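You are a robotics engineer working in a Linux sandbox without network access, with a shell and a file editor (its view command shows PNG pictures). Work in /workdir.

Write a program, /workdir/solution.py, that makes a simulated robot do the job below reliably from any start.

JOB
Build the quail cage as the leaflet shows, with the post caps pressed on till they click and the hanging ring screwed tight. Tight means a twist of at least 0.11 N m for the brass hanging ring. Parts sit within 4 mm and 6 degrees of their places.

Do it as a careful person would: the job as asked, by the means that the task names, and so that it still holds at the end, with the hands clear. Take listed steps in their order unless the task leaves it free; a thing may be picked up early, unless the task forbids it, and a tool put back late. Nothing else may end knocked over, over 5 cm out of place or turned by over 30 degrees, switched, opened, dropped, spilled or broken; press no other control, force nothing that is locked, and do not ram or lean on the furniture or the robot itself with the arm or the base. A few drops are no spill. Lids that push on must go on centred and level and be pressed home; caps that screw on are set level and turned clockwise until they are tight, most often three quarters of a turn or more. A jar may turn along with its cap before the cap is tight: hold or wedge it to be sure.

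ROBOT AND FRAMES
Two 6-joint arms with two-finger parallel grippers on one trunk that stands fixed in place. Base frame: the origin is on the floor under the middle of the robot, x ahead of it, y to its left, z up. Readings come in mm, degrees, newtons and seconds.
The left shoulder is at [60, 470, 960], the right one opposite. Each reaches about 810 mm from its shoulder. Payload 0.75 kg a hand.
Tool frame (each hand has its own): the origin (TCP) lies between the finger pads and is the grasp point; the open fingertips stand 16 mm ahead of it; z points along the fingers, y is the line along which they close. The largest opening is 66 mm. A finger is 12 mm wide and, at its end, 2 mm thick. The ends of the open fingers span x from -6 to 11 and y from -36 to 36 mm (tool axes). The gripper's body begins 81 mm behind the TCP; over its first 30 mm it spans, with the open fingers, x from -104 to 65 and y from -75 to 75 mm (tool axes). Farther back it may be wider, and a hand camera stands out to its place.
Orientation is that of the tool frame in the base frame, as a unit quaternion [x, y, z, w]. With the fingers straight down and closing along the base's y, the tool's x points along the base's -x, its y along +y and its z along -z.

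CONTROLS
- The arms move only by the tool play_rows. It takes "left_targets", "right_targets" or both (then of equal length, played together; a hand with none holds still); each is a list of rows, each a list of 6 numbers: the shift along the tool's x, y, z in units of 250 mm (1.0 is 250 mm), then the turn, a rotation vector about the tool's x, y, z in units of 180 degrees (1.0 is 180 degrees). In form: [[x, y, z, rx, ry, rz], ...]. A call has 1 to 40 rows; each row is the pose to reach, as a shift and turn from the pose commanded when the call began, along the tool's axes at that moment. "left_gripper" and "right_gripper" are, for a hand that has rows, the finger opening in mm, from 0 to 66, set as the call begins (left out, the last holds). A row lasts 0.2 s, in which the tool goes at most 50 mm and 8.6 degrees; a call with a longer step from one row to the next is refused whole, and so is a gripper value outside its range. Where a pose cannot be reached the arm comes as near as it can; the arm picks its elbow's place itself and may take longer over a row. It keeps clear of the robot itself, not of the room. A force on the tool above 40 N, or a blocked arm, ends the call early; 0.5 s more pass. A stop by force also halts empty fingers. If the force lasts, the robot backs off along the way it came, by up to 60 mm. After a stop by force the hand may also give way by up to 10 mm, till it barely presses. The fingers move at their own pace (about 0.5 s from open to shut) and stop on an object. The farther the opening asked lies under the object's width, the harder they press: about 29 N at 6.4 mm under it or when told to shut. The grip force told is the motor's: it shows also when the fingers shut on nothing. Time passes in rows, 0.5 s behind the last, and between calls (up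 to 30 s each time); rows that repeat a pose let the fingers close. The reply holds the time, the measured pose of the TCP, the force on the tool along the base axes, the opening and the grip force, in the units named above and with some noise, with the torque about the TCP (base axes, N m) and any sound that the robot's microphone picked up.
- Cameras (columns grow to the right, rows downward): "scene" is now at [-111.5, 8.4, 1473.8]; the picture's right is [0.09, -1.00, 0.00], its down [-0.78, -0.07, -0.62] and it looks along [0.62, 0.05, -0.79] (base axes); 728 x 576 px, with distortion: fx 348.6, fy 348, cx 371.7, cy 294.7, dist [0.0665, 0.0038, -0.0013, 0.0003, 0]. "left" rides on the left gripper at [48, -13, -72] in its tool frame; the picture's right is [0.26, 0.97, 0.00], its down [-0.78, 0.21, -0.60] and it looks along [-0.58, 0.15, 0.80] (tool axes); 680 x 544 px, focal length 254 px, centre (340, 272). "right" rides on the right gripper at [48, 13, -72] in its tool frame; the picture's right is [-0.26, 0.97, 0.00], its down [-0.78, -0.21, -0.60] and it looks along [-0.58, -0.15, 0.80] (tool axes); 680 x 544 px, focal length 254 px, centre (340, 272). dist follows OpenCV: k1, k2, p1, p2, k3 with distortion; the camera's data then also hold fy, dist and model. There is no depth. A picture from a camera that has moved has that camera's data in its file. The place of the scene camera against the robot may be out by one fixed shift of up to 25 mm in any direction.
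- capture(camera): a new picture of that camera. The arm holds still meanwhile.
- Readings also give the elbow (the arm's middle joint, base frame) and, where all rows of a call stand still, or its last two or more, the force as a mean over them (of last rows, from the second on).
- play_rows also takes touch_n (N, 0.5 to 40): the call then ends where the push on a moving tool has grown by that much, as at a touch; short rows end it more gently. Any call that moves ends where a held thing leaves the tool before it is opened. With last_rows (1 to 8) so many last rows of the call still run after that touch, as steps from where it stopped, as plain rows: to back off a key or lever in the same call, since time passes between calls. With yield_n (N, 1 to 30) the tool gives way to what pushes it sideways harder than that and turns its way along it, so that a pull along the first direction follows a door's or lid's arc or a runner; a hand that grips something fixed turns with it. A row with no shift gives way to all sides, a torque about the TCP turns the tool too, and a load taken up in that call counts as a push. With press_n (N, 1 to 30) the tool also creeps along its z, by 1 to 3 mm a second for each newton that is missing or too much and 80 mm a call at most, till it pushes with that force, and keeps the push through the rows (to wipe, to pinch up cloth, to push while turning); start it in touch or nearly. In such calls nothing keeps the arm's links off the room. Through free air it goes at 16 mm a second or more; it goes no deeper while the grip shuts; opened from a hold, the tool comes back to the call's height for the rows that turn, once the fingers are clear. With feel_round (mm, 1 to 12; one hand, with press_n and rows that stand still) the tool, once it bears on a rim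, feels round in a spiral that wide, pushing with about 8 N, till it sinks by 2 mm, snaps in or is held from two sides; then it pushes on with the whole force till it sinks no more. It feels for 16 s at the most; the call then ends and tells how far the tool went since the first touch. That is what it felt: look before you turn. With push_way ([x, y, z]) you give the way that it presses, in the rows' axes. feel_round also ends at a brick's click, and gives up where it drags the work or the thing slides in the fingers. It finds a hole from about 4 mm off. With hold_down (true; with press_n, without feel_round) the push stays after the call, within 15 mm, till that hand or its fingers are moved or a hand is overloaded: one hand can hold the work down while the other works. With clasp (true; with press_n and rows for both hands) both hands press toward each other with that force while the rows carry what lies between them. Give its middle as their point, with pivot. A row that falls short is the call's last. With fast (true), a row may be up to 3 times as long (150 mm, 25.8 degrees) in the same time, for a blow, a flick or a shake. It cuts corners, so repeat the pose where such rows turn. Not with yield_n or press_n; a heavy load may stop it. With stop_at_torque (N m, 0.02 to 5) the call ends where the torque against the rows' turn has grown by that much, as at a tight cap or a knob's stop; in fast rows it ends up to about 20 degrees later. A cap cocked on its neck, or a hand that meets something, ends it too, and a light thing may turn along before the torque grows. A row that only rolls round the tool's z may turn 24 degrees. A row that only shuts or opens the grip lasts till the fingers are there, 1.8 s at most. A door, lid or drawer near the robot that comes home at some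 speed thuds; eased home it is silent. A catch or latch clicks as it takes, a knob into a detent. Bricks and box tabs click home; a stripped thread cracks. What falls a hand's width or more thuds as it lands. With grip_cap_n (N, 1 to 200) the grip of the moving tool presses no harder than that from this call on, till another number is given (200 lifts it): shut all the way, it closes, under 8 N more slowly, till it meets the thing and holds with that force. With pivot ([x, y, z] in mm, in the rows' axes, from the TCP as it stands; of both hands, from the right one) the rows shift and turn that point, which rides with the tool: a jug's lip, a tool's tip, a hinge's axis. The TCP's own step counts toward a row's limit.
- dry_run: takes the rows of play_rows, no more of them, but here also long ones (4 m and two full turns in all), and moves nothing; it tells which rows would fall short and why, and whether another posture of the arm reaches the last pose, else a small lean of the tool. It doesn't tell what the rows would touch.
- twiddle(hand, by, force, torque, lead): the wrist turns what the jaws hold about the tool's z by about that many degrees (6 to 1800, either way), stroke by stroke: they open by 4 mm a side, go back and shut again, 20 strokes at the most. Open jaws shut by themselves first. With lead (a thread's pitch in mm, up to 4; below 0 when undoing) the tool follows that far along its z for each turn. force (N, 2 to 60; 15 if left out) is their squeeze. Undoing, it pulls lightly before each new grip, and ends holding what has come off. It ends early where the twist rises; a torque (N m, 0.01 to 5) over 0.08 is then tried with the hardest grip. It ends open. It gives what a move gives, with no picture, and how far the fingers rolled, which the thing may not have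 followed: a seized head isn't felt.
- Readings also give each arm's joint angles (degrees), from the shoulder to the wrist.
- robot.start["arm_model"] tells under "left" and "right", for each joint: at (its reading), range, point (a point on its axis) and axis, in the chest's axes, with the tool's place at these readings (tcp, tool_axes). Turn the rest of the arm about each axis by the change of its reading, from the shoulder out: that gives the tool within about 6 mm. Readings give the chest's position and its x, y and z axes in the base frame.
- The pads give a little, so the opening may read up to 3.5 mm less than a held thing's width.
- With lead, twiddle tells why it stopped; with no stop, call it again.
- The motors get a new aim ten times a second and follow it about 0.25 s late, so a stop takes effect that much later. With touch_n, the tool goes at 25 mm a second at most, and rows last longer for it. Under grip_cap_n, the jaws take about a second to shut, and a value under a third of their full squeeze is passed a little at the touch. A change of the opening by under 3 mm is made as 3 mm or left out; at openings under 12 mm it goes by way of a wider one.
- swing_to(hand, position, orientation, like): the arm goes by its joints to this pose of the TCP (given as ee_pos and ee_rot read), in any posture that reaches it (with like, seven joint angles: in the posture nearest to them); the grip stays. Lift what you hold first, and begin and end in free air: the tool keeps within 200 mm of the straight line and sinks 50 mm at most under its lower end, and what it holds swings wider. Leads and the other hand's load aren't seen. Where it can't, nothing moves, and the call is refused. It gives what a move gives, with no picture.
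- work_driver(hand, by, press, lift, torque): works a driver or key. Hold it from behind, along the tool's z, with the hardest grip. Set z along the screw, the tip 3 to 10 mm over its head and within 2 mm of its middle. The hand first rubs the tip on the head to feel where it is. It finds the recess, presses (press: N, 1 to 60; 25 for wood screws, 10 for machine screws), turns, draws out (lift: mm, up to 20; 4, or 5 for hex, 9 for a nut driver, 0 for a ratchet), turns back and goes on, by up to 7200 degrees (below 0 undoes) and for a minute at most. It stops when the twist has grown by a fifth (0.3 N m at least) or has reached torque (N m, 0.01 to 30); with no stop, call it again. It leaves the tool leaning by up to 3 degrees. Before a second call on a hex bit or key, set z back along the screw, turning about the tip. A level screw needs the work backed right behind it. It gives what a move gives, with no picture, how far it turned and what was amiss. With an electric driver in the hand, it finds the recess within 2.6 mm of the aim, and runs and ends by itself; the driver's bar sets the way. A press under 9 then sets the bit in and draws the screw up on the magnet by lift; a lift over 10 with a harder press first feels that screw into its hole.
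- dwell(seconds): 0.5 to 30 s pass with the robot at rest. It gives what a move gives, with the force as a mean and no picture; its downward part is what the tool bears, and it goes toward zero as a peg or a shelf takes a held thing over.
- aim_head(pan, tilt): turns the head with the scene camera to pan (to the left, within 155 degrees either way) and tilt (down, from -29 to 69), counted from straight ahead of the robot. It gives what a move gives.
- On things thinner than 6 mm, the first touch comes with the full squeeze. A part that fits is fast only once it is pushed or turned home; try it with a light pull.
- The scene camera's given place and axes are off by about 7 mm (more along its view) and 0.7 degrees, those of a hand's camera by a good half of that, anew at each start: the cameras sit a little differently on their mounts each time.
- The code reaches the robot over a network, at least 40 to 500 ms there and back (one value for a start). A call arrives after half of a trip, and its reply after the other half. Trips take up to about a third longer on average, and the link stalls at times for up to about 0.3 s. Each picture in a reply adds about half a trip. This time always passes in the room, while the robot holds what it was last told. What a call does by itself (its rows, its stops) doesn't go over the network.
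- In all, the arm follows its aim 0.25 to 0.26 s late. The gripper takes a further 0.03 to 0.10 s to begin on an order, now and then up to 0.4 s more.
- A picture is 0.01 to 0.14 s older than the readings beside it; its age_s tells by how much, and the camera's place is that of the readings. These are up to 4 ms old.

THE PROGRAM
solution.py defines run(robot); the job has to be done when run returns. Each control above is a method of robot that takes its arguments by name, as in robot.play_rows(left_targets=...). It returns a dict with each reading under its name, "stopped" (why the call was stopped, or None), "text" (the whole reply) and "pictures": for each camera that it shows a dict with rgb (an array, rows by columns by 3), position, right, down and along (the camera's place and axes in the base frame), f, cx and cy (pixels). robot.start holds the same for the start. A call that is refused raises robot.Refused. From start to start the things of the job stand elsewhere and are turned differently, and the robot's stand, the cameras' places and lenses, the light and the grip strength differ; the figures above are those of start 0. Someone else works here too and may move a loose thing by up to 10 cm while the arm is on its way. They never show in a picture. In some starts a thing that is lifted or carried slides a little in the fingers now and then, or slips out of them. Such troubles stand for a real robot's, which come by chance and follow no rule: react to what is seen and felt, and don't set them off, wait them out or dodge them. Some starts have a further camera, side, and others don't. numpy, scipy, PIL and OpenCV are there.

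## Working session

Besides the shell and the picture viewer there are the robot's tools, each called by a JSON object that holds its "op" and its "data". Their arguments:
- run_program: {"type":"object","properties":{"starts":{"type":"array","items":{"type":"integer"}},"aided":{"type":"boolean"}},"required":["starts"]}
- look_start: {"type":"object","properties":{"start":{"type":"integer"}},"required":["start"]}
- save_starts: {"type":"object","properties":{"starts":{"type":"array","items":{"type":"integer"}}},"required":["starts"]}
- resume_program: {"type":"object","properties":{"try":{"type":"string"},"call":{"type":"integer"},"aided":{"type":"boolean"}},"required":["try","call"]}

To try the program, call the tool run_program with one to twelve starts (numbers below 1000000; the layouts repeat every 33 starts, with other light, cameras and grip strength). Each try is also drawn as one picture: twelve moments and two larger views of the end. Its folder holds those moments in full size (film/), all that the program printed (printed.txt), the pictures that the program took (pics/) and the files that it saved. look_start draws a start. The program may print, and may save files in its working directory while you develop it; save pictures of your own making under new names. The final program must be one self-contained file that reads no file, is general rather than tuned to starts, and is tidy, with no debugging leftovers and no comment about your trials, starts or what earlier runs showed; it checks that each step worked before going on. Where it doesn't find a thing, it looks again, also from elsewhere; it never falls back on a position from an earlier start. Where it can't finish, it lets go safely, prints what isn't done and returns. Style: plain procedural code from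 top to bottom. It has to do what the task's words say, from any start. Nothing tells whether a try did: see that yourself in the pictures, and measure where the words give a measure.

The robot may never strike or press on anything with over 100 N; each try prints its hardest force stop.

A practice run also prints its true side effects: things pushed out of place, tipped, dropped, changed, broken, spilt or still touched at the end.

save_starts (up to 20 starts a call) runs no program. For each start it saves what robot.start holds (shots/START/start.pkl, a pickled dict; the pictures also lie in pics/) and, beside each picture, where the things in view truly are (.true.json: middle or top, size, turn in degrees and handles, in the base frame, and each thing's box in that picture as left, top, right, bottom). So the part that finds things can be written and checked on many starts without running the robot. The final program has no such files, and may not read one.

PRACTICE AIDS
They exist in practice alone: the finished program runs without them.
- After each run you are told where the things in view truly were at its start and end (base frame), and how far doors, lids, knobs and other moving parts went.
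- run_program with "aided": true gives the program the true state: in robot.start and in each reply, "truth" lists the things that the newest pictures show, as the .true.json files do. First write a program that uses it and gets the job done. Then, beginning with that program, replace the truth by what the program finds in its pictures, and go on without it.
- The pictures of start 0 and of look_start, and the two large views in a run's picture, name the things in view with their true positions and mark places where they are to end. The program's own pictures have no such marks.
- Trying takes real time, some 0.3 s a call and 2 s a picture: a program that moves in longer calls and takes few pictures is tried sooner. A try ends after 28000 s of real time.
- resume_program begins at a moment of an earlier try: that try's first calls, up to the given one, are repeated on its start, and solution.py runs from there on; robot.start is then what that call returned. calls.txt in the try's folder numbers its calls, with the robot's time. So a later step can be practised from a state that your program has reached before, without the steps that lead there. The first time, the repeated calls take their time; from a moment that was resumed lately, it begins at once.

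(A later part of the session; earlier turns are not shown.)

```bash
cd /workdir; cat src/c_see.py src/d_move.py
```

```text
# ---------------------------------------------------------------- the filter

JOINT_OFFSET = np.array([0.8, 0.8, 0.8, 2.2, 2.2, 2.0])  # standard deviations before anything is seen
JOINT_PLAY = np.array([0.14, 0.14, 0.16, 0.22, 0.3, 0.22])  # what changes from one posture to the next


def new_block(spread):
    """Appends unknowns with these standard deviations to the filter and returns their slice."""
    block = slice(len(W.x), len(W.x) + len(spread))
    W.x = np.r_[W.x, np.zeros(len(spread))]
    W.P = np.pad(W.P, (0, len(spread)))
    W.P[block, block] = np.diag(np.square(spread))
    return block


def kind(name):
    return name.split()[0]


def known(name):
    return name in W.bodies and W.bodies[name].present


def put(name, parent, local, spread):
    """Notes that a body lies at this pose on its parent: a body, a hand or None, the room."""
    if name not in W.bodies:
        W.bodies[name] = SimpleNamespace(block=new_block(spread))
    body = W.bodies[name]
    body.parent, body.local, body.present = parent, local, kind(name) in W.shapes
    W.x[body.block] = W.P[body.block, :] = W.P[:, body.block] = 0
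    loosen(name, spread)


def loosen(name, spread):
    block = W.bodies[name].block
    W.P[block, block] += np.diag(np.square(spread))


def joint_error(hand):
    return W.x[W.arm[hand].offset] + W.x[W.arm[hand].play]


def angles(hand):
    """The true joint angles, as far as they are known."""
    return W.arm[hand].q + joint_error(hand)


def locate(name):
    """True pose of a body, hand or camera, and its twist for a unit change of each unknown."""
    if name is None:
        return np.eye(4), np.zeros((6, len(W.x)))
    if name in HANDS:
        arm, J = W.arm[name], locate(name + " base")[1]
        tool, points, axes = links(name, angles(name))
        J[:, arm.offset] = J[:, arm.play] = twists(points, axes)
        return tool, J
    body, M = W.bodies[name], where(name)
    parent, J = locate(body.parent)
    J[:, body.block] = np.hstack([np.vstack([parent[:3, :3], np.zeros((3, 3))]), twists(M[:3, 3], parent[:3, :3].T)])
    return M, J


def where(name):
    if name is None:
        return np.eye(4)
    if name in HANDS:
        return forward(name, angles(name))
    body = W.bodies[name]
    change = W.x[body.block]
    return where(body.parent) @ pose(body.local[:3, 3] + change[:3], turn(change[3:]) @ body.local[:3, :3])


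def note_joints(hand, q):
    """Takes in new joint angles; the farther the arm went, the less is known of its play."""
    arm = W.arm[hand]
    kept = np.exp(-np.abs(q - arm.q).sum() / 60)
    W.x[arm.play] *= kept
    W.P[arm.play, :] *= kept
    W.P[:, arm.play] *= kept
    W.P[arm.play, arm.play] += np.diag(JOINT_PLAY ** 2 * (1 - kept ** 2))
    arm.q = q


# ---------------------------------------------------------------- pictures and rays

FINGER_HULLS = ([(-1, 0, 16), (6.4, 0, 16), (8.7, 2, 16), (-3, 2, 16), (-27, 7, -56), (-16, 32, -56),
                 (21, 32, -50), (30, 6, -50)],
                [(x, y, z) for y in (4, 38) for x, z in ((26, -36), (35, -42), (35, -54), (27, -75), (-27, -75),
                                                         (-27, -50))])
FINGER_EDGES = (((6.4, 0.03, 16), (-1, 0.03, 16), (0, -1, 1)), ((-1, 0.03, 16), (-17.6, 4.66, -30), (-1, -1, 0)),
                ((8.66, 2.04, 16), (13.9, 13.53, -10), (1, 1, 0)))  # from, to, way out; y counts from the pad


def camera_pose(data):
    u, _, vt = np.linalg.svd(np.array([data["right"], data["down"], data["along"]]).T)
    return pose(data["position"], u @ vt)


def project(pic, C, points):
    local = (points - C[:3, 3]) @ C[:3, :3]
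    return local[..., :2] / np.maximum(local[..., 2:], 1.0) * pic.f + pic.centre


def back_project(pic, C, pixels, height):
    rays = np.c_[(np.reshape(pixels, (-1, 2)) - pic.centre) / pic.f, np.ones(np.size(pixels) // 2)] @ C[:3, :3].T
    return C[:3, 3] + rays * (height - C[2, 3]) / np.minimum(rays[:, 2:], -1e-3)


def lens_of(camera, data):
    """A picture without its pixels."""
    return SimpleNamespace(camera=camera, eye=camera + " eye", f=data["f"], size=np.array(data["rgb"].shape[1::-1]),
                           centre=np.array([data["cx"], data["cy"]]) - 0.5, hidden=None, slopes={})


def finger_mask(pic):
    mask = np.zeros(pic.size[::-1], np.uint8)
    if pic.camera in HANDS:
        mount, half = inv(where(pic.camera)) @ where(pic.eye), W.arm[pic.camera].opening / 2
        for hull in FINGER_HULLS:
            for side in (-1, 1):
                u = project(pic, mount, (np.array(hull) + [0, half, 0]) * [1, side, 1])
                cv2.fillConvexPoly(mask, cv2.convexHull(np.clip(u, -4000, 4000).astype(np.int32)), 1)
    return cv2.dilate(mask, np.ones((7, 7), np.uint8)) > 0


def develop(camera, data):
    """Makes a picture free of distortion and colour cast, with the table as the reference colour."""
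    pic = lens_of(camera, data)
    rgb = np.ascontiguousarray(data["rgb"])
    if "dist" in data:
        K = np.array([[pic.f, 0, pic.centre[0]], [0, data.get("fy", pic.f), pic.centre[1]], [0, 0, 1]])
        ideal = K.copy()
        ideal[1, 1] = pic.f
        maps = cv2.initUndistortRectifyMap(K, np.array(data["dist"]), None, ideal, tuple(pic.size), cv2.CV_32FC1)
        rgb = cv2.remap(rgb, *maps, cv2.INTER_CUBIC, borderMode=cv2.BORDER_REPLICATE)
    pic.hidden = finger_mask(pic)
    grid = np.stack(np.meshgrid(*(np.arange(4, n, 10) for n in pic.size)), -1).reshape(-1, 2)
    C = where(pic.eye)
    spots = back_project(pic, C, grid, TABLE)
    on_table = (spots[:, 0] > 270) & (spots[:, 0] < 700) & (np.abs(spots[:, 1] - 50) < 520)
    on_table &= ~pic.hidden[grid[:, 1], grid[:, 0]]
    grid, spots = grid[on_table], spots[on_table]
    grid = grid[np.isinf(first_hits(C[:3, 3], spots, solids(), arm_balls_seen(camera))[0])]
    if len(grid) > 60:
        W.gain[camera] = COLOURS["table"] / np.maximum(np.median(rgb[grid[:, 1], grid[:, 0]], axis=0), 10)
    pic.rgb = rgb.astype(np.float32) * W.gain[camera].astype(np.float32)
    return pic


def solids(without="", moved=None):
    """The solids in the room but for a body and what rides on it; moved gives other poses for some bodies."""
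    rows, axes, owners = [], [], []
    for name, body in W.bodies.items():
        if body.present and without not in family_line(name):
            M, own = (moved[name] if name in (moved or ()) else where(name)), W.shapes[kind(name)].solids
            rows.append(np.c_[carry(M, own[:, :3]), own[:, 3:]])
            axes.append(np.broadcast_to(M[:3, :3], (len(own), 3, 3)))
            owners += [name] * len(own)
    rows = np.vstack(rows)
    return SimpleNamespace(middle=rows[:, :3], axes=np.vstack(axes), half=rows[:, 3:6], round=rows[:, 6] > 0,
                           opaque=rows[:, 7] > 0, colour=rows[:, 8:], owner=np.array(owners))


def first_hits(eye, points, world, balls, skip=None):
    """Distance along each ray from the eye through a point to the first solid, and that solid's colour.
    The arms' balls are black. The round solids of the body skip are passed through."""
    rays = unit(points - eye)
    reach, colour = np.full(len(rays), np.inf), np.tile(np.array(COLOURS["table"], float), (len(rays), 1))
    towards = world.middle - eye
    miss = (towards ** 2).sum(1) - np.maximum(rays @ towards.T, 0) ** 2
    ray, k = np.nonzero((miss < (world.half ** 2).sum(1)) & world.opaque & ~(world.round & (world.owner == skip)))
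    start = -np.einsum("ki,kij->kj", towards[k], world.axes[k])
    way = np.einsum("ki,kij->kj", rays[ray], world.axes[k]) + 1e-9
    ends = np.stack([(-world.half[k] - start) / way, (world.half[k] - start) / way])
    enter, leave = ends.min(0), ends.max(0)
    a, b = (way[:, :2] ** 2).sum(1), (way * start)[:, :2].sum(1)
    root = np.sqrt(np.maximum(b * b - a * ((start[:, :2] ** 2).sum(1) - world.half[k, 0] ** 2), 0))
    enter = np.maximum(enter.max(1), np.where(world.round[k], (-b - root) / a, 0))
    leave = np.minimum(leave.min(1), np.where(world.round[k], (-b + root) / a, np.inf))
    order = np.nonzero(enter < leave)[0]
    order = order[np.argsort(-enter[order])]
    reach[ray[order]], colour[ray[order]] = enter[order], world.colour[k[order]]
    if len(balls):
        towards = balls[:, :3] - eye
        along = rays @ towards.T
        nearest = np.where((along > 0) & ((towards ** 2).sum(1) - along ** 2 < balls[:, 3] ** 2), along, np.inf).min(1)
        colour[nearest < reach] = 0
        reach = np.minimum(reach, nearest)
    return reach, colour


def inside(pic, u, border=4):
    ok = (u > border).all(-1) & (u < pic.size - 1 - border).all(-1)
    if pic.hidden is not None:
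        k = np.clip(u, 0, pic.size - 1).astype(int)
        ok &= ~pic.hidden[k[..., 1], k[..., 0]]
    return ok


def edge_view(pic, C, points, along, out):
    """Pixels of edge samples, their outward normals in the picture, and how they move with the points."""
    u = project(pic, C, points)
    local = (points - C[:3, 3]) @ C[:3, :3]
    depth = np.maximum(local[:, 2], 1.0)[:, None, None]
    slope = pic.f / depth * (C[:3, :2].T - local[:, :2, None] / depth * C[:3, 2])
    normal = unit(np.einsum("nij,nj->ni", slope, along))[:, ::-1] * [1, -1]
    normal *= np.where(np.einsum("ni,nij,nj->n", normal, slope, out) < 0, -1, 1)[:, None]
    motion = np.concatenate([slope, cross(points[:, None], slope)], axis=2)
    return SimpleNamespace(points=points, u=u, normal=normal, motion=motion,
                           row=np.einsum("ni,nij->nj", normal, motion))


def visible_edges(pic, C, name, M, world, balls):
    """Those edges of a body at the pose M that should show in the picture, with their colour contrast."""
    edges, eye = W.shapes[kind(name)].edges, C[:3, 3]
    sight = carry(inv(M), eye) - edges[:, :3]
    edges = edges[(sight * edges[:, 9:12]).sum(1) * (sight * edges[:, 12:15]).sum(1) < 0]
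    points = carry(M, edges[:, :3])
    keep = inside(pic, project(pic, C, points)) & ((points - eye) @ C[:3, 2] > 25)
    edges, points = edges[keep], points[keep]
    along, out = edges[:, 3:6] @ M[:3, :3].T, edges[:, 6:9] @ M[:3, :3].T
    distance, sight = norm(points - eye, axis=1), unit(points - eye)
    aside = unit(cross(along, sight))
    aside *= np.sign((aside * out).sum(1))[:, None]
    painted = edges[:, 18:].any(1)
    nudge = np.where(painted, 0, 1.5 * distance / pic.f)[:, None] * aside
    reach, beyond = first_hits(eye, points + nudge, world, balls, name)
    beyond[painted] = edges[painted, 18:]
    step, shade = beyond - edges[:, 15:18], unit(beyond + edges[:, 15:18])
    weights = step - 0.7 * (step * shade).sum(1)[:, None] * shade
    contrast = (unit(weights) * step).sum(1)
    keep = (reach > distance - 1.5) & beyond.any(1) & (contrast > 12) & (norm(cross(along, sight), axis=1) > 0.15)
    keep &= ~painted | ((-sight @ M[:3, :3] * edges[:, 9:12]).sum(1) > 0.25)
    view = edge_view(pic, C, points[keep], along[keep], out[keep])
    view.weights, view.contrast = unit(weights[keep]), contrast[keep]
    return view


def finger_edges(pic):
    tool, half, rows = where(pic.camera), W.arm[pic.camera].opening / 2, []
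    for start, end, out in np.array(FINGER_EDGES):
        for side in (-1, 1):
            points = start + np.linspace(0.2, 0.8, 10)[:, None] * (end - start) + [0, half, 0]
            rows.append(np.hstack([points, np.tile(np.r_[unit(end - start), out], (10, 1))]) * np.tile([1, side, 1], 3))
    rows = np.vstack(rows)
    view = edge_view(pic, where(pic.eye), carry(tool, rows[:, :3]), rows[:, 3:6] @ tool[:3, :3].T,
                     rows[:, 6:] @ tool[:3, :3].T)
    view.weights, view.contrast = np.full((len(rows), 3), 3 ** -0.5), np.full(len(rows), 150.0)
    return view


# ---------------------------------------------------------------- fitting edges

def edge_scores(pic, view, u, blur):
    """How well (0 to 1) the picture shows the view's edges if they lie at the pixels u[guess, sample]."""
    if blur not in pic.slopes:
        soft = cv2.GaussianBlur(pic.rgb, (0, 0), blur) * (2.5 * np.hypot(blur, 1))
        pic.slopes[blur] = np.concatenate(np.gradient(soft, axis=(1, 0)), axis=2).reshape(-1, 6)
    k = np.clip(np.rint(u), 0, pic.size - 1).astype(np.int32)
    wanted = (view.normal[:, :, None] * (view.weights / view.contrast[:, None])[:, None]).reshape(-1, 6)
    strength = np.einsum("gnk,nk->gn", pic.slopes[blur][k[..., 1] * pic.size[0] + k[..., 0]], wanted.astype(np.float32))
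    return np.clip(strength * 1.6, -0.2, 1)


def thinned(view, count):
    keep = np.unique(np.linspace(0, len(view.u) - 1, count).astype(int))
    return SimpleNamespace(**{key: value[keep] for key, value in vars(view).items()})


def joint_view(pic, C, names):
    """The visible edges of several bodies, as one view."""
    world, balls = solids(), arm_balls_seen(pic.camera)
    views = [vars(visible_edges(pic, C, name, where(name), world, balls)) for name in names]
    return SimpleNamespace(**{key: np.concatenate([view[key] for view in views]) for key in views[0]})


def search(pic, view, J, least_sway=1.2):
    """Draws changes of the unknowns from their spread and narrows them down to the one that fits best."""
    view = thinned(view, 120)
    values, vectors = np.linalg.eigh(J @ W.P @ J.T)
    keep = values > 1e-12
    root = vectors[:, keep] * np.sqrt(values[keep])
    motion = view.motion @ root
    sway = np.sqrt((motion ** 2).sum((1, 2)).mean())
    if sway < least_sway:
        return np.zeros(len(W.x))
    guesses = W.dice.normal(size=(int(np.clip(12 * sway ** 2, 150, 2500)), keep.sum())) * 1.3
    guesses[0] = 0
    jitter = np.linalg.cholesky(inv(np.einsum("nik,nil->kl", motion, motion) / len(motion) + 4 * np.eye(keep.sum())))
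    for blur in [b for b in (4, 4, 2, 2, 1, 1) if b <= max(min(sway / 2, norm(view.u.std(0)) / 5), 1)]:
        u = view.u + (guesses @ motion.reshape(-1, keep.sum()).T).reshape(len(guesses), -1, 2)
        merit = edge_scores(pic, view, u, blur).mean(1) - 0.006 * (guesses ** 2).sum(1)
        best = guesses[np.argsort(-merit)[:12]]
        steps = 0.7 * blur * W.dice.normal(size=(360, keep.sum())) @ jitter.T
        guesses = np.vstack([guesses[:1], best, np.repeat(best, 30, 0) + steps])
    return W.P @ J.T @ (vectors[:, keep] / np.sqrt(values[keep])) @ best[0]


def edge_offsets(pic, view, window):
    """For each sample, how far out along its normal the edge lies (pixels), and how clearly it shows."""
    s = np.arange(-5, 5.01, 0.5)
    tangent = view.normal[:, ::-1] * [1, -1]
    grid = (view.u[:, None, None] + s[:, None, None] * view.normal[:, None, None]
            + np.array([-1, 0, 1])[:, None] * tangent[:, None, None]).astype(np.float32).reshape(len(view.u), -1, 2)
    colours = cv2.remap(pic.rgb, grid, None, cv2.INTER_CUBIC, borderMode=cv2.BORDER_REPLICATE)
    level = np.einsum("nsk,nk->ns", colours.reshape(len(view.u), len(s), 3, 3).mean(2), view.weights)
    rise, s = level[:, 4:] - level[:, :-4], s[3:-3]
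    before, here, after = rise[:, :-2], rise[:, 1:-1], rise[:, 2:]
< truncated lines 309-342 >
...row @ twist
            gather = information(view, clear / (1 + (miss / (0.6 * window)) ** 2) ** 2)
            H = gather @ view.row
            damp = inv(np.eye(6) + H @ J @ PJ)
            pull = damp @ (gather @ offset + H @ done)
            twist = J @ PJ @ pull - done
        W.x = prior + PJ @ pull
        share = np.mean((clear > 0) & (np.abs(offset - view.row @ twist) < 1.0))
    if share < least or pull @ J @ PJ @ pull > 40:
        W.x = prior
        return min(share, least - 0.01)
    W.P -= PJ @ damp @ H @ PJ.T
    W.P = (W.P + W.P.T) / 2
    return share


def family_line(name):
    """The body and all that it rides on."""
    return [name] + (family_line(W.bodies[name].parent) if name in W.bodies else [])


# ---------------------------------------------------------------- the arms as balls

HAND_BALLS = np.array([(x, y, -98, 19) for x in (-14, 16) for y in (-58, -29, 0, 29, 58)]
                      + [(48, 0, -97, 18), (-48, 0, -104, 24), (-80, 0, -108, 27), (-55, 0, -140, 30),
                         (0, 0, -130, 33), (0, 0, -165, 33), (0, 0, -200, 38)], float)
FINGER_BALLS = np.array([(0.5, 1.4, 14.4, 1.6), (5, 1.4, 14.4, 1.6), (-1, 3, 9, 3), (6.5, 3, 9, 3), (-2, 5, 2, 4.5),
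                         (7.5, 5, 2, 4.5), (-3, 8, -7, 6), (8.5, 8, -7, 6), (-5, 12, -19, 9), (10.5, 12, -19, 9),
                         (-7, 17, -35, 13), (13, 17, -35, 13), (-10, 21, -55, 17), (17, 21, -52, 17),
                         (-8, 22, -74, 18), (12, 22, -74, 18)], float)


def hand_balls(hand, opening):
    """Balls (middle, radius) that cover the hand, in the tool's frame."""
    finger = FINGER_BALLS + [0, opening / 2, 0, 0]
    return np.vstack([finger, finger * [1, -1, 1, 1], HAND_BALLS, [*W.bodies[hand + " eye"].local[:3, 3], 15]])


def arm_balls(hand, q, on_tool):
    tool, points, _ = links(hand, q)
    share = np.linspace(0, 1, 8)[:, None]
    tube = np.vstack([points[1] + share[4:] * (points[2] - points[1]), points[2] + share[1:] * (points[3] - points[2])])
    return np.vstack([np.c_[carry(tool, on_tool[:, :3]), on_tool[:, 3]], np.c_[tube, np.full(len(tube), 42.0)]])


def arm_balls_seen(camera):
    return np.vstack([arm_balls(h, angles(h), hand_balls(h, W.arm[h].opening)) for h in HANDS if h != camera])


# ---------------------------------------------------------------- driving the joints

LAG = np.array([[0.15, 0.5, 0.72, 0.15, 0.3, 0.1], [-0.15, -0.1, -0.25, -0.15, -0.2, -0.1]])  # going down, going up
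LAG_LOAD = np.array([[0, 0.3, 0, 1.0, 1.2, 0], [0, 0.07, 0, 1.0, 1.2, 0]])  # more degrees for each N m
STILL = np.array([0.025, 0.04, 0.04, 0.1, 0.1, 0.15])  # smaller turns of a joint are not tried
EVERY = np.arange(6)


class Trouble(Exception):
    """A step did not work."""


def joints_read(hand, reply):
    """The joint angles of a reply, sharpened by the finer reading of the tool's place."""
    q = np.delete(np.array(reply[hand + "_joint angles"], float), 2)
    tool, points, axes = links(hand, q, False)
    J = speeds(twists(points, axes), tool[:3, 3])
    return q + J.T @ np.linalg.solve(J @ J.T + 4 * np.eye(3), reply[hand + "_ee_pos"] - tool[:3, 3])


def order(control, **arguments):
    """Calls a control of the robot and takes in the readings."""
    try:
        W.reply = getattr(W.robot, control)(**arguments)
    except W.robot.Refused as refusal:
        raise Trouble(f"{control} was refused: {refusal}") from refusal
    for hand in HANDS:
        note_joints(hand, joints_read(hand, W.reply))
        W.arm[hand].opening = W.reply[hand + "_opening"]
    return W.reply


def reach(hand, M):
    """Joint angles for a tool pose, or None if there are none within the limits."""
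    q = backward(hand, M)
    return q if q is not None and (q > JOINT_LOW).all() and (q < JOINT_HIGH).all() else None


def lag(hand, q, way):
    """By how much the joints come to rest beside their aim when they last went this way (0 down, 1 up)."""
    arm = W.arm[hand]
    return (arm.lag + arm.local_lag * fading(q, arm.q) + LAG_LOAD * weight_on(hand, q))[way, EVERY]


def fading(q, before):
    return np.exp(-np.abs(q - before).sum() / 40)


def effort(hand, path):
    """For each leg of a joint path, the share of a row's longest step that it takes."""
    tools = np.array([forward(hand, q, False) for q in path])
    shift = norm(np.diff(tools[:, :3, 3], axis=0), axis=1)
    swing = np.degrees(norm(np.diff(tools[:, :3, :3], axis=0), axis=(1, 2)) / 2 ** 0.5)
    return np.max([shift / 48, swing / 8.3, np.abs(np.diff(path, axis=0)).max(1) / 12], axis=0)


def play(hand, aims, opening=None, **options):
    """Plays joint aims as rows. Returns False if the robot stopped before their end."""
    arm, tools = W.arm[hand], []
    for last, aim, share in zip([arm.aim, *aims], aims, effort(hand, [arm.aim, *aims])):
        count = int(share) + 1
        tools += [last + (aim - last) * k / count for k in range(1, count + 1)]
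    if opening is not None:
        options[hand + "_gripper"] = float(opening)
    for start in range(0, len(tools), 20):
        steps = [inv(forward(hand, arm.aim, False)) @ forward(hand, q, False) for q in tools[start:start + 20]]
        rows = [[*map(float, M[:3, 3] / 250), *map(float, turn_of(M[:3, :3]) / 180)] for M in steps]
        reply = order("play_rows", **{hand + "_targets": rows}, **options)
        arm.aim = tools[start + len(steps) - 1]
        if reply["stopped"]:
            arm.aim, arm.anchored = arm.q.copy(), False
            return False
    return True


def drive(hand, path, pace=0.85, opening=None, free=True):
    """Follows a path of true joint angles, aiming ahead by the lag. In free air the lag is learnt."""
    arm, path = W.arm[hand], np.array([angles(hand), *path])
    along = np.r_[0, np.cumsum(effort(hand, path) + 1e-9)]
    count = int(along[-1] / pace + min(2.0, 4 * along[-1])) + 1
    tempo = np.minimum(np.minimum(np.arange(1, count + 1), np.arange(count, 0, -1)), 3)
    marks = along[-1] * np.cumsum(tempo) / tempo.sum()
    before, last, aim, way, aims = arm.q, arm.q, arm.aim, arm.way, []
    for q in np.array([np.interp(marks, along, column) for column in path.T]).T:
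        wanted = q - joint_error(hand)
        moving = np.abs(wanted - last) > STILL
        way, last = np.where(moving, wanted > last, way), np.where(moving, wanted, last)
        aim = np.where(moving, wanted - lag(hand, wanted, way), aim)
        aims.append(aim)
    arm.way = way
    if not play(hand, aims + [aim], opening):
        raise Trouble(f"the {hand} arm was stopped: {W.reply['stopped']}")
    if norm((where(hand) - forward(hand, path[-1]))[:3, 3]) > 25:
        raise Trouble(f"the {hand} arm is held up")
    arm.local_lag *= fading(arm.q, before)
    if free:
        surprise = np.where(last != before, np.clip(arm.q - arm.aim - lag(hand, arm.q, way), -0.5, 0.5), 0)
        arm.lag[way, EVERY] += 0.15 * surprise
        arm.local_lag[way, EVERY] += 0.5 * surprise
        arm.lag, arm.local_lag = np.clip(arm.lag, LAG - 0.8, LAG + 0.8), np.clip(arm.local_lag, -0.7, 0.7)


def anchor(hand):
    """Makes the robot's aim known again; rows count from it."""
    arm = W.arm[hand]
    tool = forward(hand, arm.q, False)
    angle = np.radians(turn_of(tool[:3, :3]))
    quaternion = [*(np.sin(norm(angle) / 2) * unit(angle)), np.cos(norm(angle) / 2)]
    arm.aim, arm.anchored = arm.q.copy(), True
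    order("swing_to", hand=hand, position=tool[:3, 3].tolist(), orientation=list(map(float, quaternion)),
          like=np.insert(arm.q, 2, 0).tolist())


def set_fingers(hand, opening):
    if not play(hand, [W.arm[hand].aim] * 2, opening):
        raise Trouble(f"the {hand} fingers were stopped: {W.reply['stopped']}")


def line(hand, start, end):
    """Joint angles along a straight way of the tool, or None if it leaves the arm's reach."""
    count = int(norm((end - start)[:3, 3]) / 12 + norm(turn_of(end[:3, :3] @ start[:3, :3].T)) / 5) + 1
    path = [backward(hand, between(start, end, k / count)) for k in range(1, count + 1)]
    if any(q is None or (q < JOINT_LOW - 6).any() or (q > JOINT_HIGH + 4).any() for q in path):
        return None
    return path


def slide(hand, end, pace=0.3, opening=None, free=True):
    path = line(hand, where(hand), end)
    if path is None:
        raise Trouble(f"the {hand} arm does not reach far enough")
    drive(hand, path, pace, opening, free)


def settle(hand, end, points, tolerance, tries=5):
    """Moves the tool to a pose until the points that it carries (tool frame) are level with their places."""
    for _ in range(tries):
        miss = carry(where(hand), points) - carry(end, points)
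        if norm(miss * [1, 1, 0.4], axis=1).max() < tolerance:
            return
        slide(hand, end)


# ---------------------------------------------------------------- keeping clear

def gaps(world, balls):
    """Gap between each ball and the nearest solid or the table."""
    offset = balls[:, None, :3] - world.middle
    ball, k = np.nonzero(norm(offset, axis=2) < norm(world.half, axis=1) + balls[:, 3:] + 25)
    local = np.einsum("ni,nij->nj", offset[ball, k], world.axes[k])
    beyond, round_ = np.abs(local) - world.half[k], world.round[k]
    beyond[round_, 0], beyond[round_, 1] = norm(local[round_, :2], axis=1) - world.half[k[round_], 0], -1e3
    least = balls[:, 2] - TABLE
    np.minimum.at(least, ball, norm(np.maximum(beyond, 0), axis=1) + np.minimum(beyond.max(1), 0))
    return least - balls[:, 3]


def ball_gap(some, others):
    return (norm(some[:, None, :3] - others[:, :3], axis=2) - some[:, 3:] - others[:, 3]).min()


def tool_balls(hand, opening=None, loaded=True):
    """Balls round the hand and what it holds, in the tool's frame."""
    arm = W.arm[hand]
    balls = hand_balls(hand, arm.opening if opening is None else opening)
    if arm.held and loaded:
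        points = W.shapes[kind(arm.held)].hull
        points = points[np.unique(np.round(points / 18), axis=0, return_index=True)[1]]
        balls = np.vstack([balls, np.c_[carry(inv(where(hand)) @ where(arm.held), points), np.full(len(points), 3)]])
    return balls


def room(hand, q, on_tool, world, other=None):
    """The arm's least gap to the things and to the other arm's balls. Big balls need more room than small ones."""
    balls = arm_balls(hand, q, on_tool)
    balls[:, 3] *= 1.12
    gap = min(gaps(world, balls).min(), 25.0)
    return gap if other is None else min(gap, ball_gap(balls, other) - 12)


def other_balls(hand):
    other = OTHER[hand]
    return arm_balls(other, angles(other), tool_balls(other))


def strain(q):
    """Grows as the joints near their limits."""
    return np.square(np.maximum(1 - np.minimum(q - JOINT_LOW, JOINT_HIGH - q) / [20, 20, 30, 60, 30, 45], 0)).sum()


def sweep(hand, corners, upright):
    """A dense joint path through these postures. The tool's axis upright (tool frame) keeps pointing up."""
    path = []
    for a, b in zip(corners, corners[1:]):
        count = int((np.abs(b - a) / [2, 2, 2, 5, 5, 7]).max()) + 1
        for k in range(1, count + 1):
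            q = a + (b - a) * k / count
            if upright is not None and k < count:
                tool = forward(hand, q)
                lean = cross(tool[:3, :3] @ upright, UP)
                R = turn(np.degrees(np.arcsin(min(norm(lean), 1))) * unit(lean)) @ tool[:3, :3]
                q = reach(hand, pose(tool[:3, 3] + WRIST * (R[:, 2] - tool[:3, 2]), R))
                if q is None or np.abs(q - (path or [a])[-1]).max() > 25:
                    return None
            path.append(q)
    return path


def detours(hand, q, upright):
    """Postures near q, from which the hand has more room: raised and drawn towards the shoulder."""
    tool = forward(hand, q)
    inward = unit((SHOULDER[hand] - tool[:3, 3]) * [1, 1, 0])
    found = [reach(hand, pose(up * UP + back * inward) @ tool)
             for up, back in ((50, 0), (50, 40), (110, 0), (110, 50), (180, 40), (180, 110), (260, 130), (20, 100))]
    if upright is None:
        found += [q - [0, rise, 0, 0, 0, 0] for rise in (10, 22, 35) if q[1] - rise > JOINT_LOW[1]]
    return [p for p in found if p is not None]


def route(hand, goal, opening=None):
    """A clear joint path to the goal, or None."""
    arm, start = W.arm[hand], angles(hand)
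    world, other = solids(without=hand), other_balls(hand)
    on_tool = tool_balls(hand, max(arm.opening, opening or 0))
    upright = where(hand)[2, :3] if arm.held and kind(arm.held) not in ("cap", "ring") else None
    ends = [(forward(hand, q)[:3, 3], min(room(hand, q, on_tool, world, other), 16) - 1) for q in (start, goal)]
    if ends[1][1] < -6:
        return None
    legs = {}

    def clear(a, b):
        key = a.tobytes() + b.tobytes()
        if key not in legs:
            path = sweep(hand, [a, b], upright)
            for k in W.dice.permutation(len(path or ())):
                place = forward(hand, path[k])[:3, 3]
                needed = min([15] + [gap + 0.15 * norm(place - end) for end, gap in ends])
                if room(hand, path[k], on_tool, world, other) < needed:
                    path = None
                    break
            legs[key] = path
        return legs[key]

    ways = [[a, b] for a in [start] + detours(hand, start, upright) for b in [goal] + detours(hand, goal, upright)]
    ways.sort(key=lambda way: effort(hand, [start, *way, goal]).sum())
    for way in ways + [[a, (a + b) / 2 + W.dice.normal(size=6) * [20, 15, 15, 25, 20, 25] - [0, 15, 0, 0, 0, 0], b]
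                       for a, b in ways]:
        corners = [start, *way, goal]
        if all((q > JOINT_LOW - 6).all() and (q < JOINT_HIGH + 4).all() for q in way) and all(
                clear(a, b) for a, b in zip(corners, corners[1:])):
            return [q for a, b in zip(corners, corners[1:]) for q in clear(a, b)]
    return None


def park(hand):
    """Takes an empty hand out of the way, high up on its own side."""
    goal = reach(hand, pose([330, -SENSE[hand] * 470, 1080], pointing(0, 15)))
    path = route(hand, goal)
    if path is None:
        raise Trouble(f"the {hand} arm finds no way back")
    drive(hand, path)


def make_way(hand, tools):
    """Sends the other arm off if it stands near these tool poses."""
    postures = [q for q in (backward(hand, tool) for tool in tools) if q is not None]
    balls = np.vstack([arm_balls(hand, q, tool_balls(hand, 66)) for q in postures])
    if ball_gap(balls, other_balls(hand)) < 22:
        park(OTHER[hand])


def travel(hand, goal, opening=None):
    """Takes the arm to a posture along a clear way, sending the other arm off if it must."""
    path = route(hand, goal, opening)
    if path is None and not W.arm[OTHER[hand]].held:
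        park(OTHER[hand])
        path = route(hand, goal, opening)
    if path is None:
        raise Trouble(f"the {hand} arm finds no clear way")
    drive(hand, path, 0.55 if W.arm[hand].held else 0.85, opening)
    if not W.arm[hand].anchored and not W.arm[hand].held:
        anchor(hand)
```

```bash
cd /workdir; sed -n 300,350p src/c_see.py; cat src/e_look.py src/f_find.py
```

```text
    """For each sample, how far out along its normal the edge lies (pixels), and how clearly it shows."""
    s = np.arange(-5, 5.01, 0.5)
    tangent = view.normal[:, ::-1] * [1, -1]
    grid = (view.u[:, None, None] + s[:, None, None] * view.normal[:, None, None]
            + np.array([-1, 0, 1])[:, None] * tangent[:, None, None]).astype(np.float32).reshape(len(view.u), -1, 2)
    colours = cv2.remap(pic.rgb, grid, None, cv2.INTER_CUBIC, borderMode=cv2.BORDER_REPLICATE)
    level = np.einsum("nsk,nk->ns", colours.reshape(len(view.u), len(s), 3, 3).mean(2), view.weights)
    rise, s = level[:, 4:] - level[:, :-4], s[3:-3]
    before, here, after = rise[:, :-2], rise[:, 1:-1], rise[:, 2:]
    peak = np.where((here >= before) & (here > after), np.minimum(here / view.contrast[:, None], 0.8), 0)
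    at = np.arange(len(peak)), (peak * np.exp(-0.5 * (s / window) ** 2)).argmax(1)
    offset = s[at[1]] + 0.25 * (before - after)[at] / np.minimum((before - 2 * here + after)[at], -1e-6)
    clear = np.where((peak[at] > 0.12) & (here[at] > 4), np.minimum(peak[at] / 0.35, 1), 0)
    return np.where(clear > 0, offset, 0), clear


def information(view, weight):
    """Weighted normal equations of a twist. Neighbouring samples err alike, so many count little more than
    some, and the whole outline may be too wide or too narrow."""
    weight = weight / 0.35 ** 2 / (1 + weight.sum() / 40)
    rows = view.row - weight @ view.row / (weight.sum() + 0.25 ** -2)
    return (rows * weight[:, None]).T


def fit(pic, name, least=0.45):
    """Fits a body (or the fingers, for a hand's name) to a picture. Returns the share of its edges that were
    found, or None if too little of it is in view. Below the share least, nothing is changed."""
    prior, balls, share = W.x.copy(), arm_balls_seen(pic.camera), None
    for window in (0, 2.5, 1.5, 1.0):
        (C, JC), (M, JM) = locate(pic.eye), locate(name)
        J = JM - JC
        view = finger_edges(pic) if name in HANDS else visible_edges(pic, C, name, M, solids(), balls)
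        if len(view.u) < 12:
            W.x = prior
            return share and 0.0
        if not window:
            W.x = prior + search(pic, view, J)
            share = 1.0
            continue
        offset, clear = edge_offsets(pic, view, window)
        PJ, done, twist = W.P @ J.T, J @ (W.x - prior), np.zeros(6)
        for _ in range(4):
            miss = offset - view.row @ twist
            gather = information(view, clear / (1 + (miss / (0.6 * window)) ** 2) ** 2)
            H = gather @ view.row
            damp = inv(np.eye(6) + H @ J @ PJ)
            pull = damp @ (gather @ offset + H @ done)
            twist = J @ PJ @ pull - done
        W.x = prior + PJ @ pull
        share = np.mean((clear > 0) & (np.abs(offset - view.row @ twist) < 1.0))
    if share < least or pull @ J @ PJ @ pull > 40:
# ---------------------------------------------------------------- looking

def capture(camera):
    data = W.robot.capture(camera=camera)["pictures"][camera]
    if camera in HANDS:
        q = backward(camera, camera_pose(data) @ inv(W.arm[camera].mount), False)
        if q is not None and np.abs(q - W.arm[camera].q).max() < 3:
            note_joints(camera, q)
    return data


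def look(cameras, names):
    """Takes pictures and fits the racks and these bodies. Returns each body's best share of edges found, or None
    where it was not in view."""
    W.pics = [develop(camera, data) for camera, data in [(camera, capture(camera)) for camera in cameras]]
    for pic in W.pics:
        still = [name for name in ["racks"] + names if pic.camera not in family_line(name)]
        view = joint_view(pic, where(pic.eye), still)
        if len(view.u) > 40:
            W.x += search(pic, view, locate("racks")[1] - locate(pic.eye)[1], 5.0)
    return refit(["racks"] + names)


def refit(names):
    shares = dict.fromkeys(names)
    for pic in W.pics:
        for name in shares:
            share = fit(pic, name)
            if share is not None:
                shares[name] = max(share, shares[name] or 0)
    return shares


def found(share, least=0.45):
    return share is not None and share >= least


def unsure(hand):
    """How far (mm) the tool may be from where it is thought to be among the things."""
    J = speeds(locate(hand)[1] - locate("racks")[1], where(hand)[:3, 3])
    return np.trace(J @ W.P @ J.T) ** 0.5


def camera_at(hand, place, target, row, roll):
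    """The tool pose that has the camera at this place, seeing the target in this row of its picture."""
    lens, mount = W.arm[hand].lens, W.arm[hand].mount
    ray = unit(mount[:3, :3] @ [0, (row - lens.centre[1]) / lens.f, 1])
    sight = unit(target - place)
    frames = [np.c_[a, unit(cross(a, b)), cross(a, unit(cross(a, b)))]
              for a, b in ((sight, (SHOULDER[hand] - target) * [1, 1, 0] - 300 * UP), (ray, np.array([1.0, 0, 0])))]
    R = frames[0] @ turn([roll, 0, 0]) @ frames[1].T
    return pose(place - R @ mount[:3, 3], R)


def viewpoints(hand, target, world, other, distances=(150, 330), rises=(10, 75), count=28):
    """Postures, clear of everything, from which the hand's camera sees the target."""
    home, postures = np.degrees(np.arctan2(*(SHOULDER[hand] - target)[1::-1])), []
    on_tool = tool_balls(hand, 66) + [0, 0, 0, 1.5 * unsure(hand)]
    for _ in range(400 + 30 * count):
        azimuth, rise = home + W.dice.uniform(-110, 110), W.dice.uniform(*rises)
        place = target + W.dice.uniform(*distances) * turn([0, 0, azimuth]) @ turn([0, -rise, 0])[:, 0]
        q = reach(hand, camera_at(hand, place, target, W.dice.uniform(110, 240), W.dice.uniform(-180, 180)))
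        if q is not None and strain(q) < 1.0 and room(hand, q, on_tool, world, other) > 20:
            postures.append(q)
            if len(postures) == count:
                break
    return postures


def doubt(hand, q, name, M, subject, world, balls):
    """How unsure (mm) the subject's points on a body at the pose M would be after a picture from the posture q."""
    arm = W.arm[hand]
    view = visible_edges(arm.lens, forward(hand, q) @ arm.mount, name, M, world, balls)
    H = information(view, np.minimum(view.contrast / 40, 1)) @ view.row if len(view.u) >= 16 else np.zeros((6, 6))
    spread = inv(inv(subject.sway @ subject.sway.T) + H)
    levers = [speeds(np.eye(6), point) * [[1], [1], [0.5]] for point in subject.points]
    return np.mean([np.trace(S @ spread @ S.T) for S in levers]) ** 0.5


def subject_at(points, frame, spread):
    """Points to be watched, which may be off by shifts along and turns about the frame's axes."""
    shifts = np.vstack([frame[:3, :3], np.zeros((3, 3))])
    return SimpleNamespace(points=points, sway=np.hstack([shifts, twists(frame[:3, 3], frame[:3, :3].T)]) * spread)


def watch(hand, subjects, busy, moved, afresh):
    """Takes a free hand to where its camera best shows the subjects, if afresh from another side than now. busy
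    holds the balls of the other arm in each posture that it will take, first the one in which it is watched."""
    world, taken, now = solids(moved=moved), np.vstack(busy), angles(hand)
    poses = {name: moved.get(name, where(name)) for name in subjects}
    target = np.vstack([subject.points for subject in subjects.values()]).mean(0)
    postures = viewpoints(hand, target, world, taken)
    if W.arm[hand].opening > 60 and room(hand, now, tool_balls(hand), world, taken) > 14:
        postures.append(now)

    def sight(q):
        return unit(((forward(hand, q) @ W.arm[hand].mount)[:3, 3] - target) * [1, 1, 0])

    def cost(q):
        doubts = [doubt(hand, q, name, poses[name], subject, world, busy[0]) for name, subject in subjects.items()]
        stale = (sight(q) @ sight(now)) ** 2 if afresh else 0.08 * (q is not now)
        return np.mean(doubts) + 0.0004 * np.abs(q - now).sum() + 0.1 * strain(q) + stale

    for q in sorted(postures, key=cost)[:6]:
        if q is now:
            return
        path = route(hand, q, 66)
        if path is not None:
            return drive(hand, path, opening=66)
    park(hand)


# ---------------------------------------------------------------- finding things

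TABLE_TOP = np.array([[240.0, -600.0], [770.0, 630.0]])  # corners of the part that is searched, in the racks' frame
LYING = {"cap": pose([-15, 0, 9.7], turn([0, 86.2, 0])), "ring": pose([-22, 0, 15.5], turn([0, 105.5, 0])) @ flat(0, 0, 0, 90),
         "post": pose([-75, 0, 11], turn([0, 90, 0])),
         **{name: pose([0, h / 2, 3], turn([90, 0, 0])) for name, h in PANEL_HEIGHT.items()}}
STANDING = {"floor": 360, "roof": 90, "ring": 180, "cap": 0, "dish": 0, "blue": 0, "yellow": 0}  # looks alike after
TINTS = dict(floor="walnut", roof="crimson", dish="sand", blue="blue", yellow="yellow", cap="brass", ring="brass",
             post="walnut", wall="beech", gate="red", door="teal")
CUBE = np.array([corner + z * UP for corner in QUARTERS for z in (-1, 1)])
DRUM = np.vstack([spokes(12) + z * UP for z in (-1, 1)])


def missing(names):
    return [name for name in names if not known(name)]


def breadth(name):
    """The greatest extent of a part."""
    return np.ptp(W.shapes[kind(name)].hull, axis=0).max()


def covered(pic, C):
    """Mask of the pixels that known things, the fingers or the other arm cover."""
    mask, world = pic.hidden.astype(np.uint8), solids()
    hulls = [middle + ((DRUM if round_ else CUBE) * (half + 2.5)) @ axes.T
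             for middle, axes, half, round_ in zip(world.middle, world.axes, world.half, world.round)]
    hulls += [ball[:3] + ball[3] * spokes(8) @ C[:3, :3].T for ball in arm_balls_seen(pic.camera)]
    for hull in hulls:
        if ((hull - C[:3, 3]) @ C[:3, 2]).max() > 10:
            cv2.fillConvexPoly(mask, cv2.convexHull(np.clip(project(pic, C, hull), -9000, 9000).astype(np.int32)), 1)
    return cv2.dilate(mask, np.ones((3, 3), np.uint8)) > 0


def blobs(pic, name):
    """Places on the table where the picture shows the part's colour and no known thing explains it."""
    C, grey = where(pic.eye), np.diff(np.log(np.add(COLOURS["table"], 8)))
    tint = np.diff(np.log(np.maximum(cv2.GaussianBlur(pic.rgb, (0, 0), 0.8), 0) + 8), axis=2) - grey
    wanted = np.diff(np.log(np.add(COLOURS[TINTS[kind(name)]], 8))) - grey
    along = tint @ unit(wanted)
    mask = (along > 0.45 * norm(wanted)) & (along > 0.88 * norm(tint, axis=2)) & (pic.rgb.max(2) > 35)
    rows, columns = np.nonzero(mask & ~covered(pic, C))
    points = carry(inv(where("racks")), back_project(pic, C, np.c_[columns, rows], TABLE + 15))[:, :2]
    on_table, mask = ((points > TABLE_TOP[0] - 15) & (points < TABLE_TOP[1])).all(1), np.zeros(mask.shape, np.uint8)
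    mask[rows[on_table], columns[on_table]] = 1
    _, _, stats, middles = cv2.connectedComponentsWithStats(cv2.morphologyEx(mask, cv2.MORPH_CLOSE, np.ones((3, 3))))
    spots = back_project(pic, C, middles[1:], TABLE + 15)
    sides = np.sqrt(stats[1:, 4]) * ((spots - C[:3, 3]) @ C[:3, 2]) / pic.f
    return [spots[k] for k in np.argsort(-sides)[:6] if sides[k] > 0.17 * breadth(name) and stats[k + 1, 4] > 6]


def shifts_within(reach_x, reach_y, step):
    return np.array([(x, y, 0) for x in np.arange(-reach_x, reach_x + step, step)
                     for y in np.arange(-reach_y, reach_y + step, step)])


def best_shift(pic, C, view, shifts, blur, count):
    """The best score of a view's edges over these shifts in the room, and that shift."""
    view = thinned(view, count)
    scores = edge_scores(pic, view, project(pic, C, view.points + shifts[:, None]), blur).mean(1)
    return scores.max(), shifts[scores.argmax()]


def scan(pic, name, spot):
    """Tries the part in each way that it can lie near a spot. Returns the best score and pose."""
    C, size, balls = where(pic.eye), breadth(name), arm_balls_seen(pic.camera)
    scale = (spot - C[:3, 3]) @ C[:3, 2] / pic.f
    if size / scale < 19:
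        return 0, None
    blur = 1 if size / scale < 45 else 2 if size / scale < 130 else 4
    step, best = max(1.6 * blur * scale, size / 40), (0, None)
    rests = [(LYING[kind(name)], 360)] if kind(name) in LYING else []
    rests += [(pose(FLOOR * (name == "floor") * UP), STANDING[kind(name)])] if kind(name) in STANDING else []
    shifts = shifts_within(0.2 * size + 8, 0.2 * size + 8, step)
    for rest, period in rests:
        for yaw in np.arange(0, period + 1e-3, np.degrees(2 * step / size)):
            put(name, None, flat(*spot[:2], TABLE, yaw) @ rest, np.zeros(6))
            view = visible_edges(pic, C, name, where(name), solids(), balls)
            if len(view.u) >= 16:
                score, shift = best_shift(pic, C, view, shifts, blur, 80)
                best = max(best, (score, pose(shift) @ where(name)), key=lambda guess: guess[0])
    W.bodies[name].present = False
    return best


def discover(pic, names):
    """Looks for the missing ones of these parts in a picture. Returns the coloured spots that remain unexplained."""
    spots, guesses = [], []
    for name in {kind(name): name for name in missing(names)}.values():
        for spot in blobs(pic, name):
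            spots.append(spot)
            guesses.append((*scan(pic, name, spot), kind(name)))
    for score, M, sort in sorted(guesses, key=lambda guess: -guess[0]):
        wanted = [name for name in missing(names) if kind(name) == sort]
        if score > 0.4 and wanted and vacant(wanted[0], M):
            far = 40 if pic.camera == "scene" else 5
            put(wanted[0], None, M, [far, far, 0.2, 0.1, 0.1, 5])
            W.bodies[wanted[0]].present = found(fit(pic, wanted[0], 0.55), 0.55)
    return spots


def middle_ball(name, M):
    points = W.shapes[kind(name)].hull
    return np.array([[*carry(M, (points.min(0) + points.max(0)) / 2), 2]])


def vacant(name, M):
    """Whether no known thing lies where this part is thought to be."""
    ball = middle_ball(name, M)
    return gaps(solids(), ball)[0] > 0 and all(
        norm((middle_ball(other, where(other)) - ball)[0, :2]) > (breadth(name) + breadth(other)) / 3
        for other in SMALL if known(other) and name in SMALL)


def find_racks(pic):
    """Finds the racks, with the posts and panels on them, in a picture of the scene camera."""
    put("racks", None, flat(25, 40, TABLE), np.zeros(6))
    put("leaflet", "racks", pose([700, -32, 0], turn([0, 17, 0])), np.zeros(6))
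    for name, slot in zip(POSTS + PANELS, POST_SLOTS + PANEL_SLOTS):
        put(name, "racks", slot, [0.4, 0.4, 0.1, 0.8, 0.8, 1.2] if name in POSTS else [0.6, 1.2, 0.1, 0.1, 1, 0.4])
    C, names = where(pic.eye), ["racks"] + POSTS + PANELS
    for shifts, blur in ((shifts_within(120, 220, 7), 2), (shifts_within(14, 14, 2), 1)):
        score, shift = best_shift(pic, C, joint_view(pic, C, names), shifts, blur, 300)
        put("racks", None, pose(shift) @ where("racks"), [40, 40, 0.1, 0, 0, 0.1])
    return score > 0.25 and found(fit(pic, "racks", 0.4), 0.4)


def cells_seen(pic, C, cells):
    u, near = project(pic, C, cells), norm(cells - C[:3, 3], axis=1) < 430
    k = np.clip(u, 0, pic.size - 1).astype(int)
    return near & inside(pic, u, 25) & ((cells - C[:3, 3]) @ C[:3, 2] > 60) & ~covered(pic, C)[k[:, 1], k[:, 0]]


def in_full_view(pic, name):
    C, hull = where(pic.eye), carry(where(name), W.shapes[kind(name)].hull)
    clear = first_hits(C[:3, 3], hull, solids(without=name), arm_balls_seen(pic.camera))[0]
    distance = norm(hull - C[:3, 3], axis=1)
    return (inside(pic, project(pic, C, hull), 15) & (clear > distance) & (distance < 380)).mean() > 0.9


def go_over(hands, cells, weight):
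    """Takes one of these hands to where its camera sees most of the weighted cells, and returns that hand."""
    world, options = solids(), []
    for hand in hands:
        arm, other, now = W.arm[hand], other_balls(hand), angles(hand)
        chance = weight * (norm(cells - SHOULDER[hand], axis=1) < 800) + 1e-9
        for cell in W.dice.choice(cells, 10, p=chance / chance.sum()):
            for q in viewpoints(hand, cell, world, other, (220, 390), (45, 88), 3):
                worth = weight[cells_seen(arm.lens, forward(hand, q) @ arm.mount, cells)].sum()
                options.append((worth / (1 + np.abs(q - now).sum() / 600 + 0.5 * strain(q)), hand, q))
    for _, hand, q in sorted(options, key=lambda option: -option[0])[:8]:
        path = route(hand, q, 66)
        if path is not None:
            drive(hand, path, opening=66)
            return hand
    raise Trouble("no way to a view of the table")


def hunt(names, hints=(), first=()):
    """Looks over the table until these parts are found, first near the hints and first with the hands first."""
    cells = carry(where("racks"), shifts_within(*np.ptp(TABLE_TOP, axis=0) / 2, 16) + [*TABLE_TOP.mean(0), 12])
    cells = cells[gaps(solids(), np.c_[cells, np.full(len(cells), 5)]) > 0]
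    fresh, liked, hints = np.ones(len(cells)), np.ones(len(cells)), list(hints)
    for count in range(len(first) + 12):
        if not missing(names) and count >= len(first):
            return
        for hint in hints:
            liked = np.maximum(liked, 40 * np.exp(-0.5 * (norm((cells - hint)[:, :2], axis=1) / 30) ** 2))
        free = [hand for hand in HANDS if not W.arm[hand].held]
        hand = go_over(first[count:count + 1] or free, cells, fresh * liked)
        parts = [name for name in PARTS if known(name) and family_line(name)[-1] not in HANDS]
        shares, pic = look([hand], parts), W.pics[0]
        hints = []
        if unsure(hand) < 8:
            for name in set(names) & set(parts) - set(POSTS + PANELS):
                if shares[name] is not None and not found(shares[name]):
                    loosen(name, 2 * NUDGE)
                    W.bodies[name].present = found(fit(pic, name)) or not in_full_view(pic, name)
            hints = discover(pic, names)
            fresh[cells_seen(pic, where(pic.eye), cells)] *= 0.08
    if missing(names):
        raise Trouble("not found: " + ", ".join(missing(names)))
```

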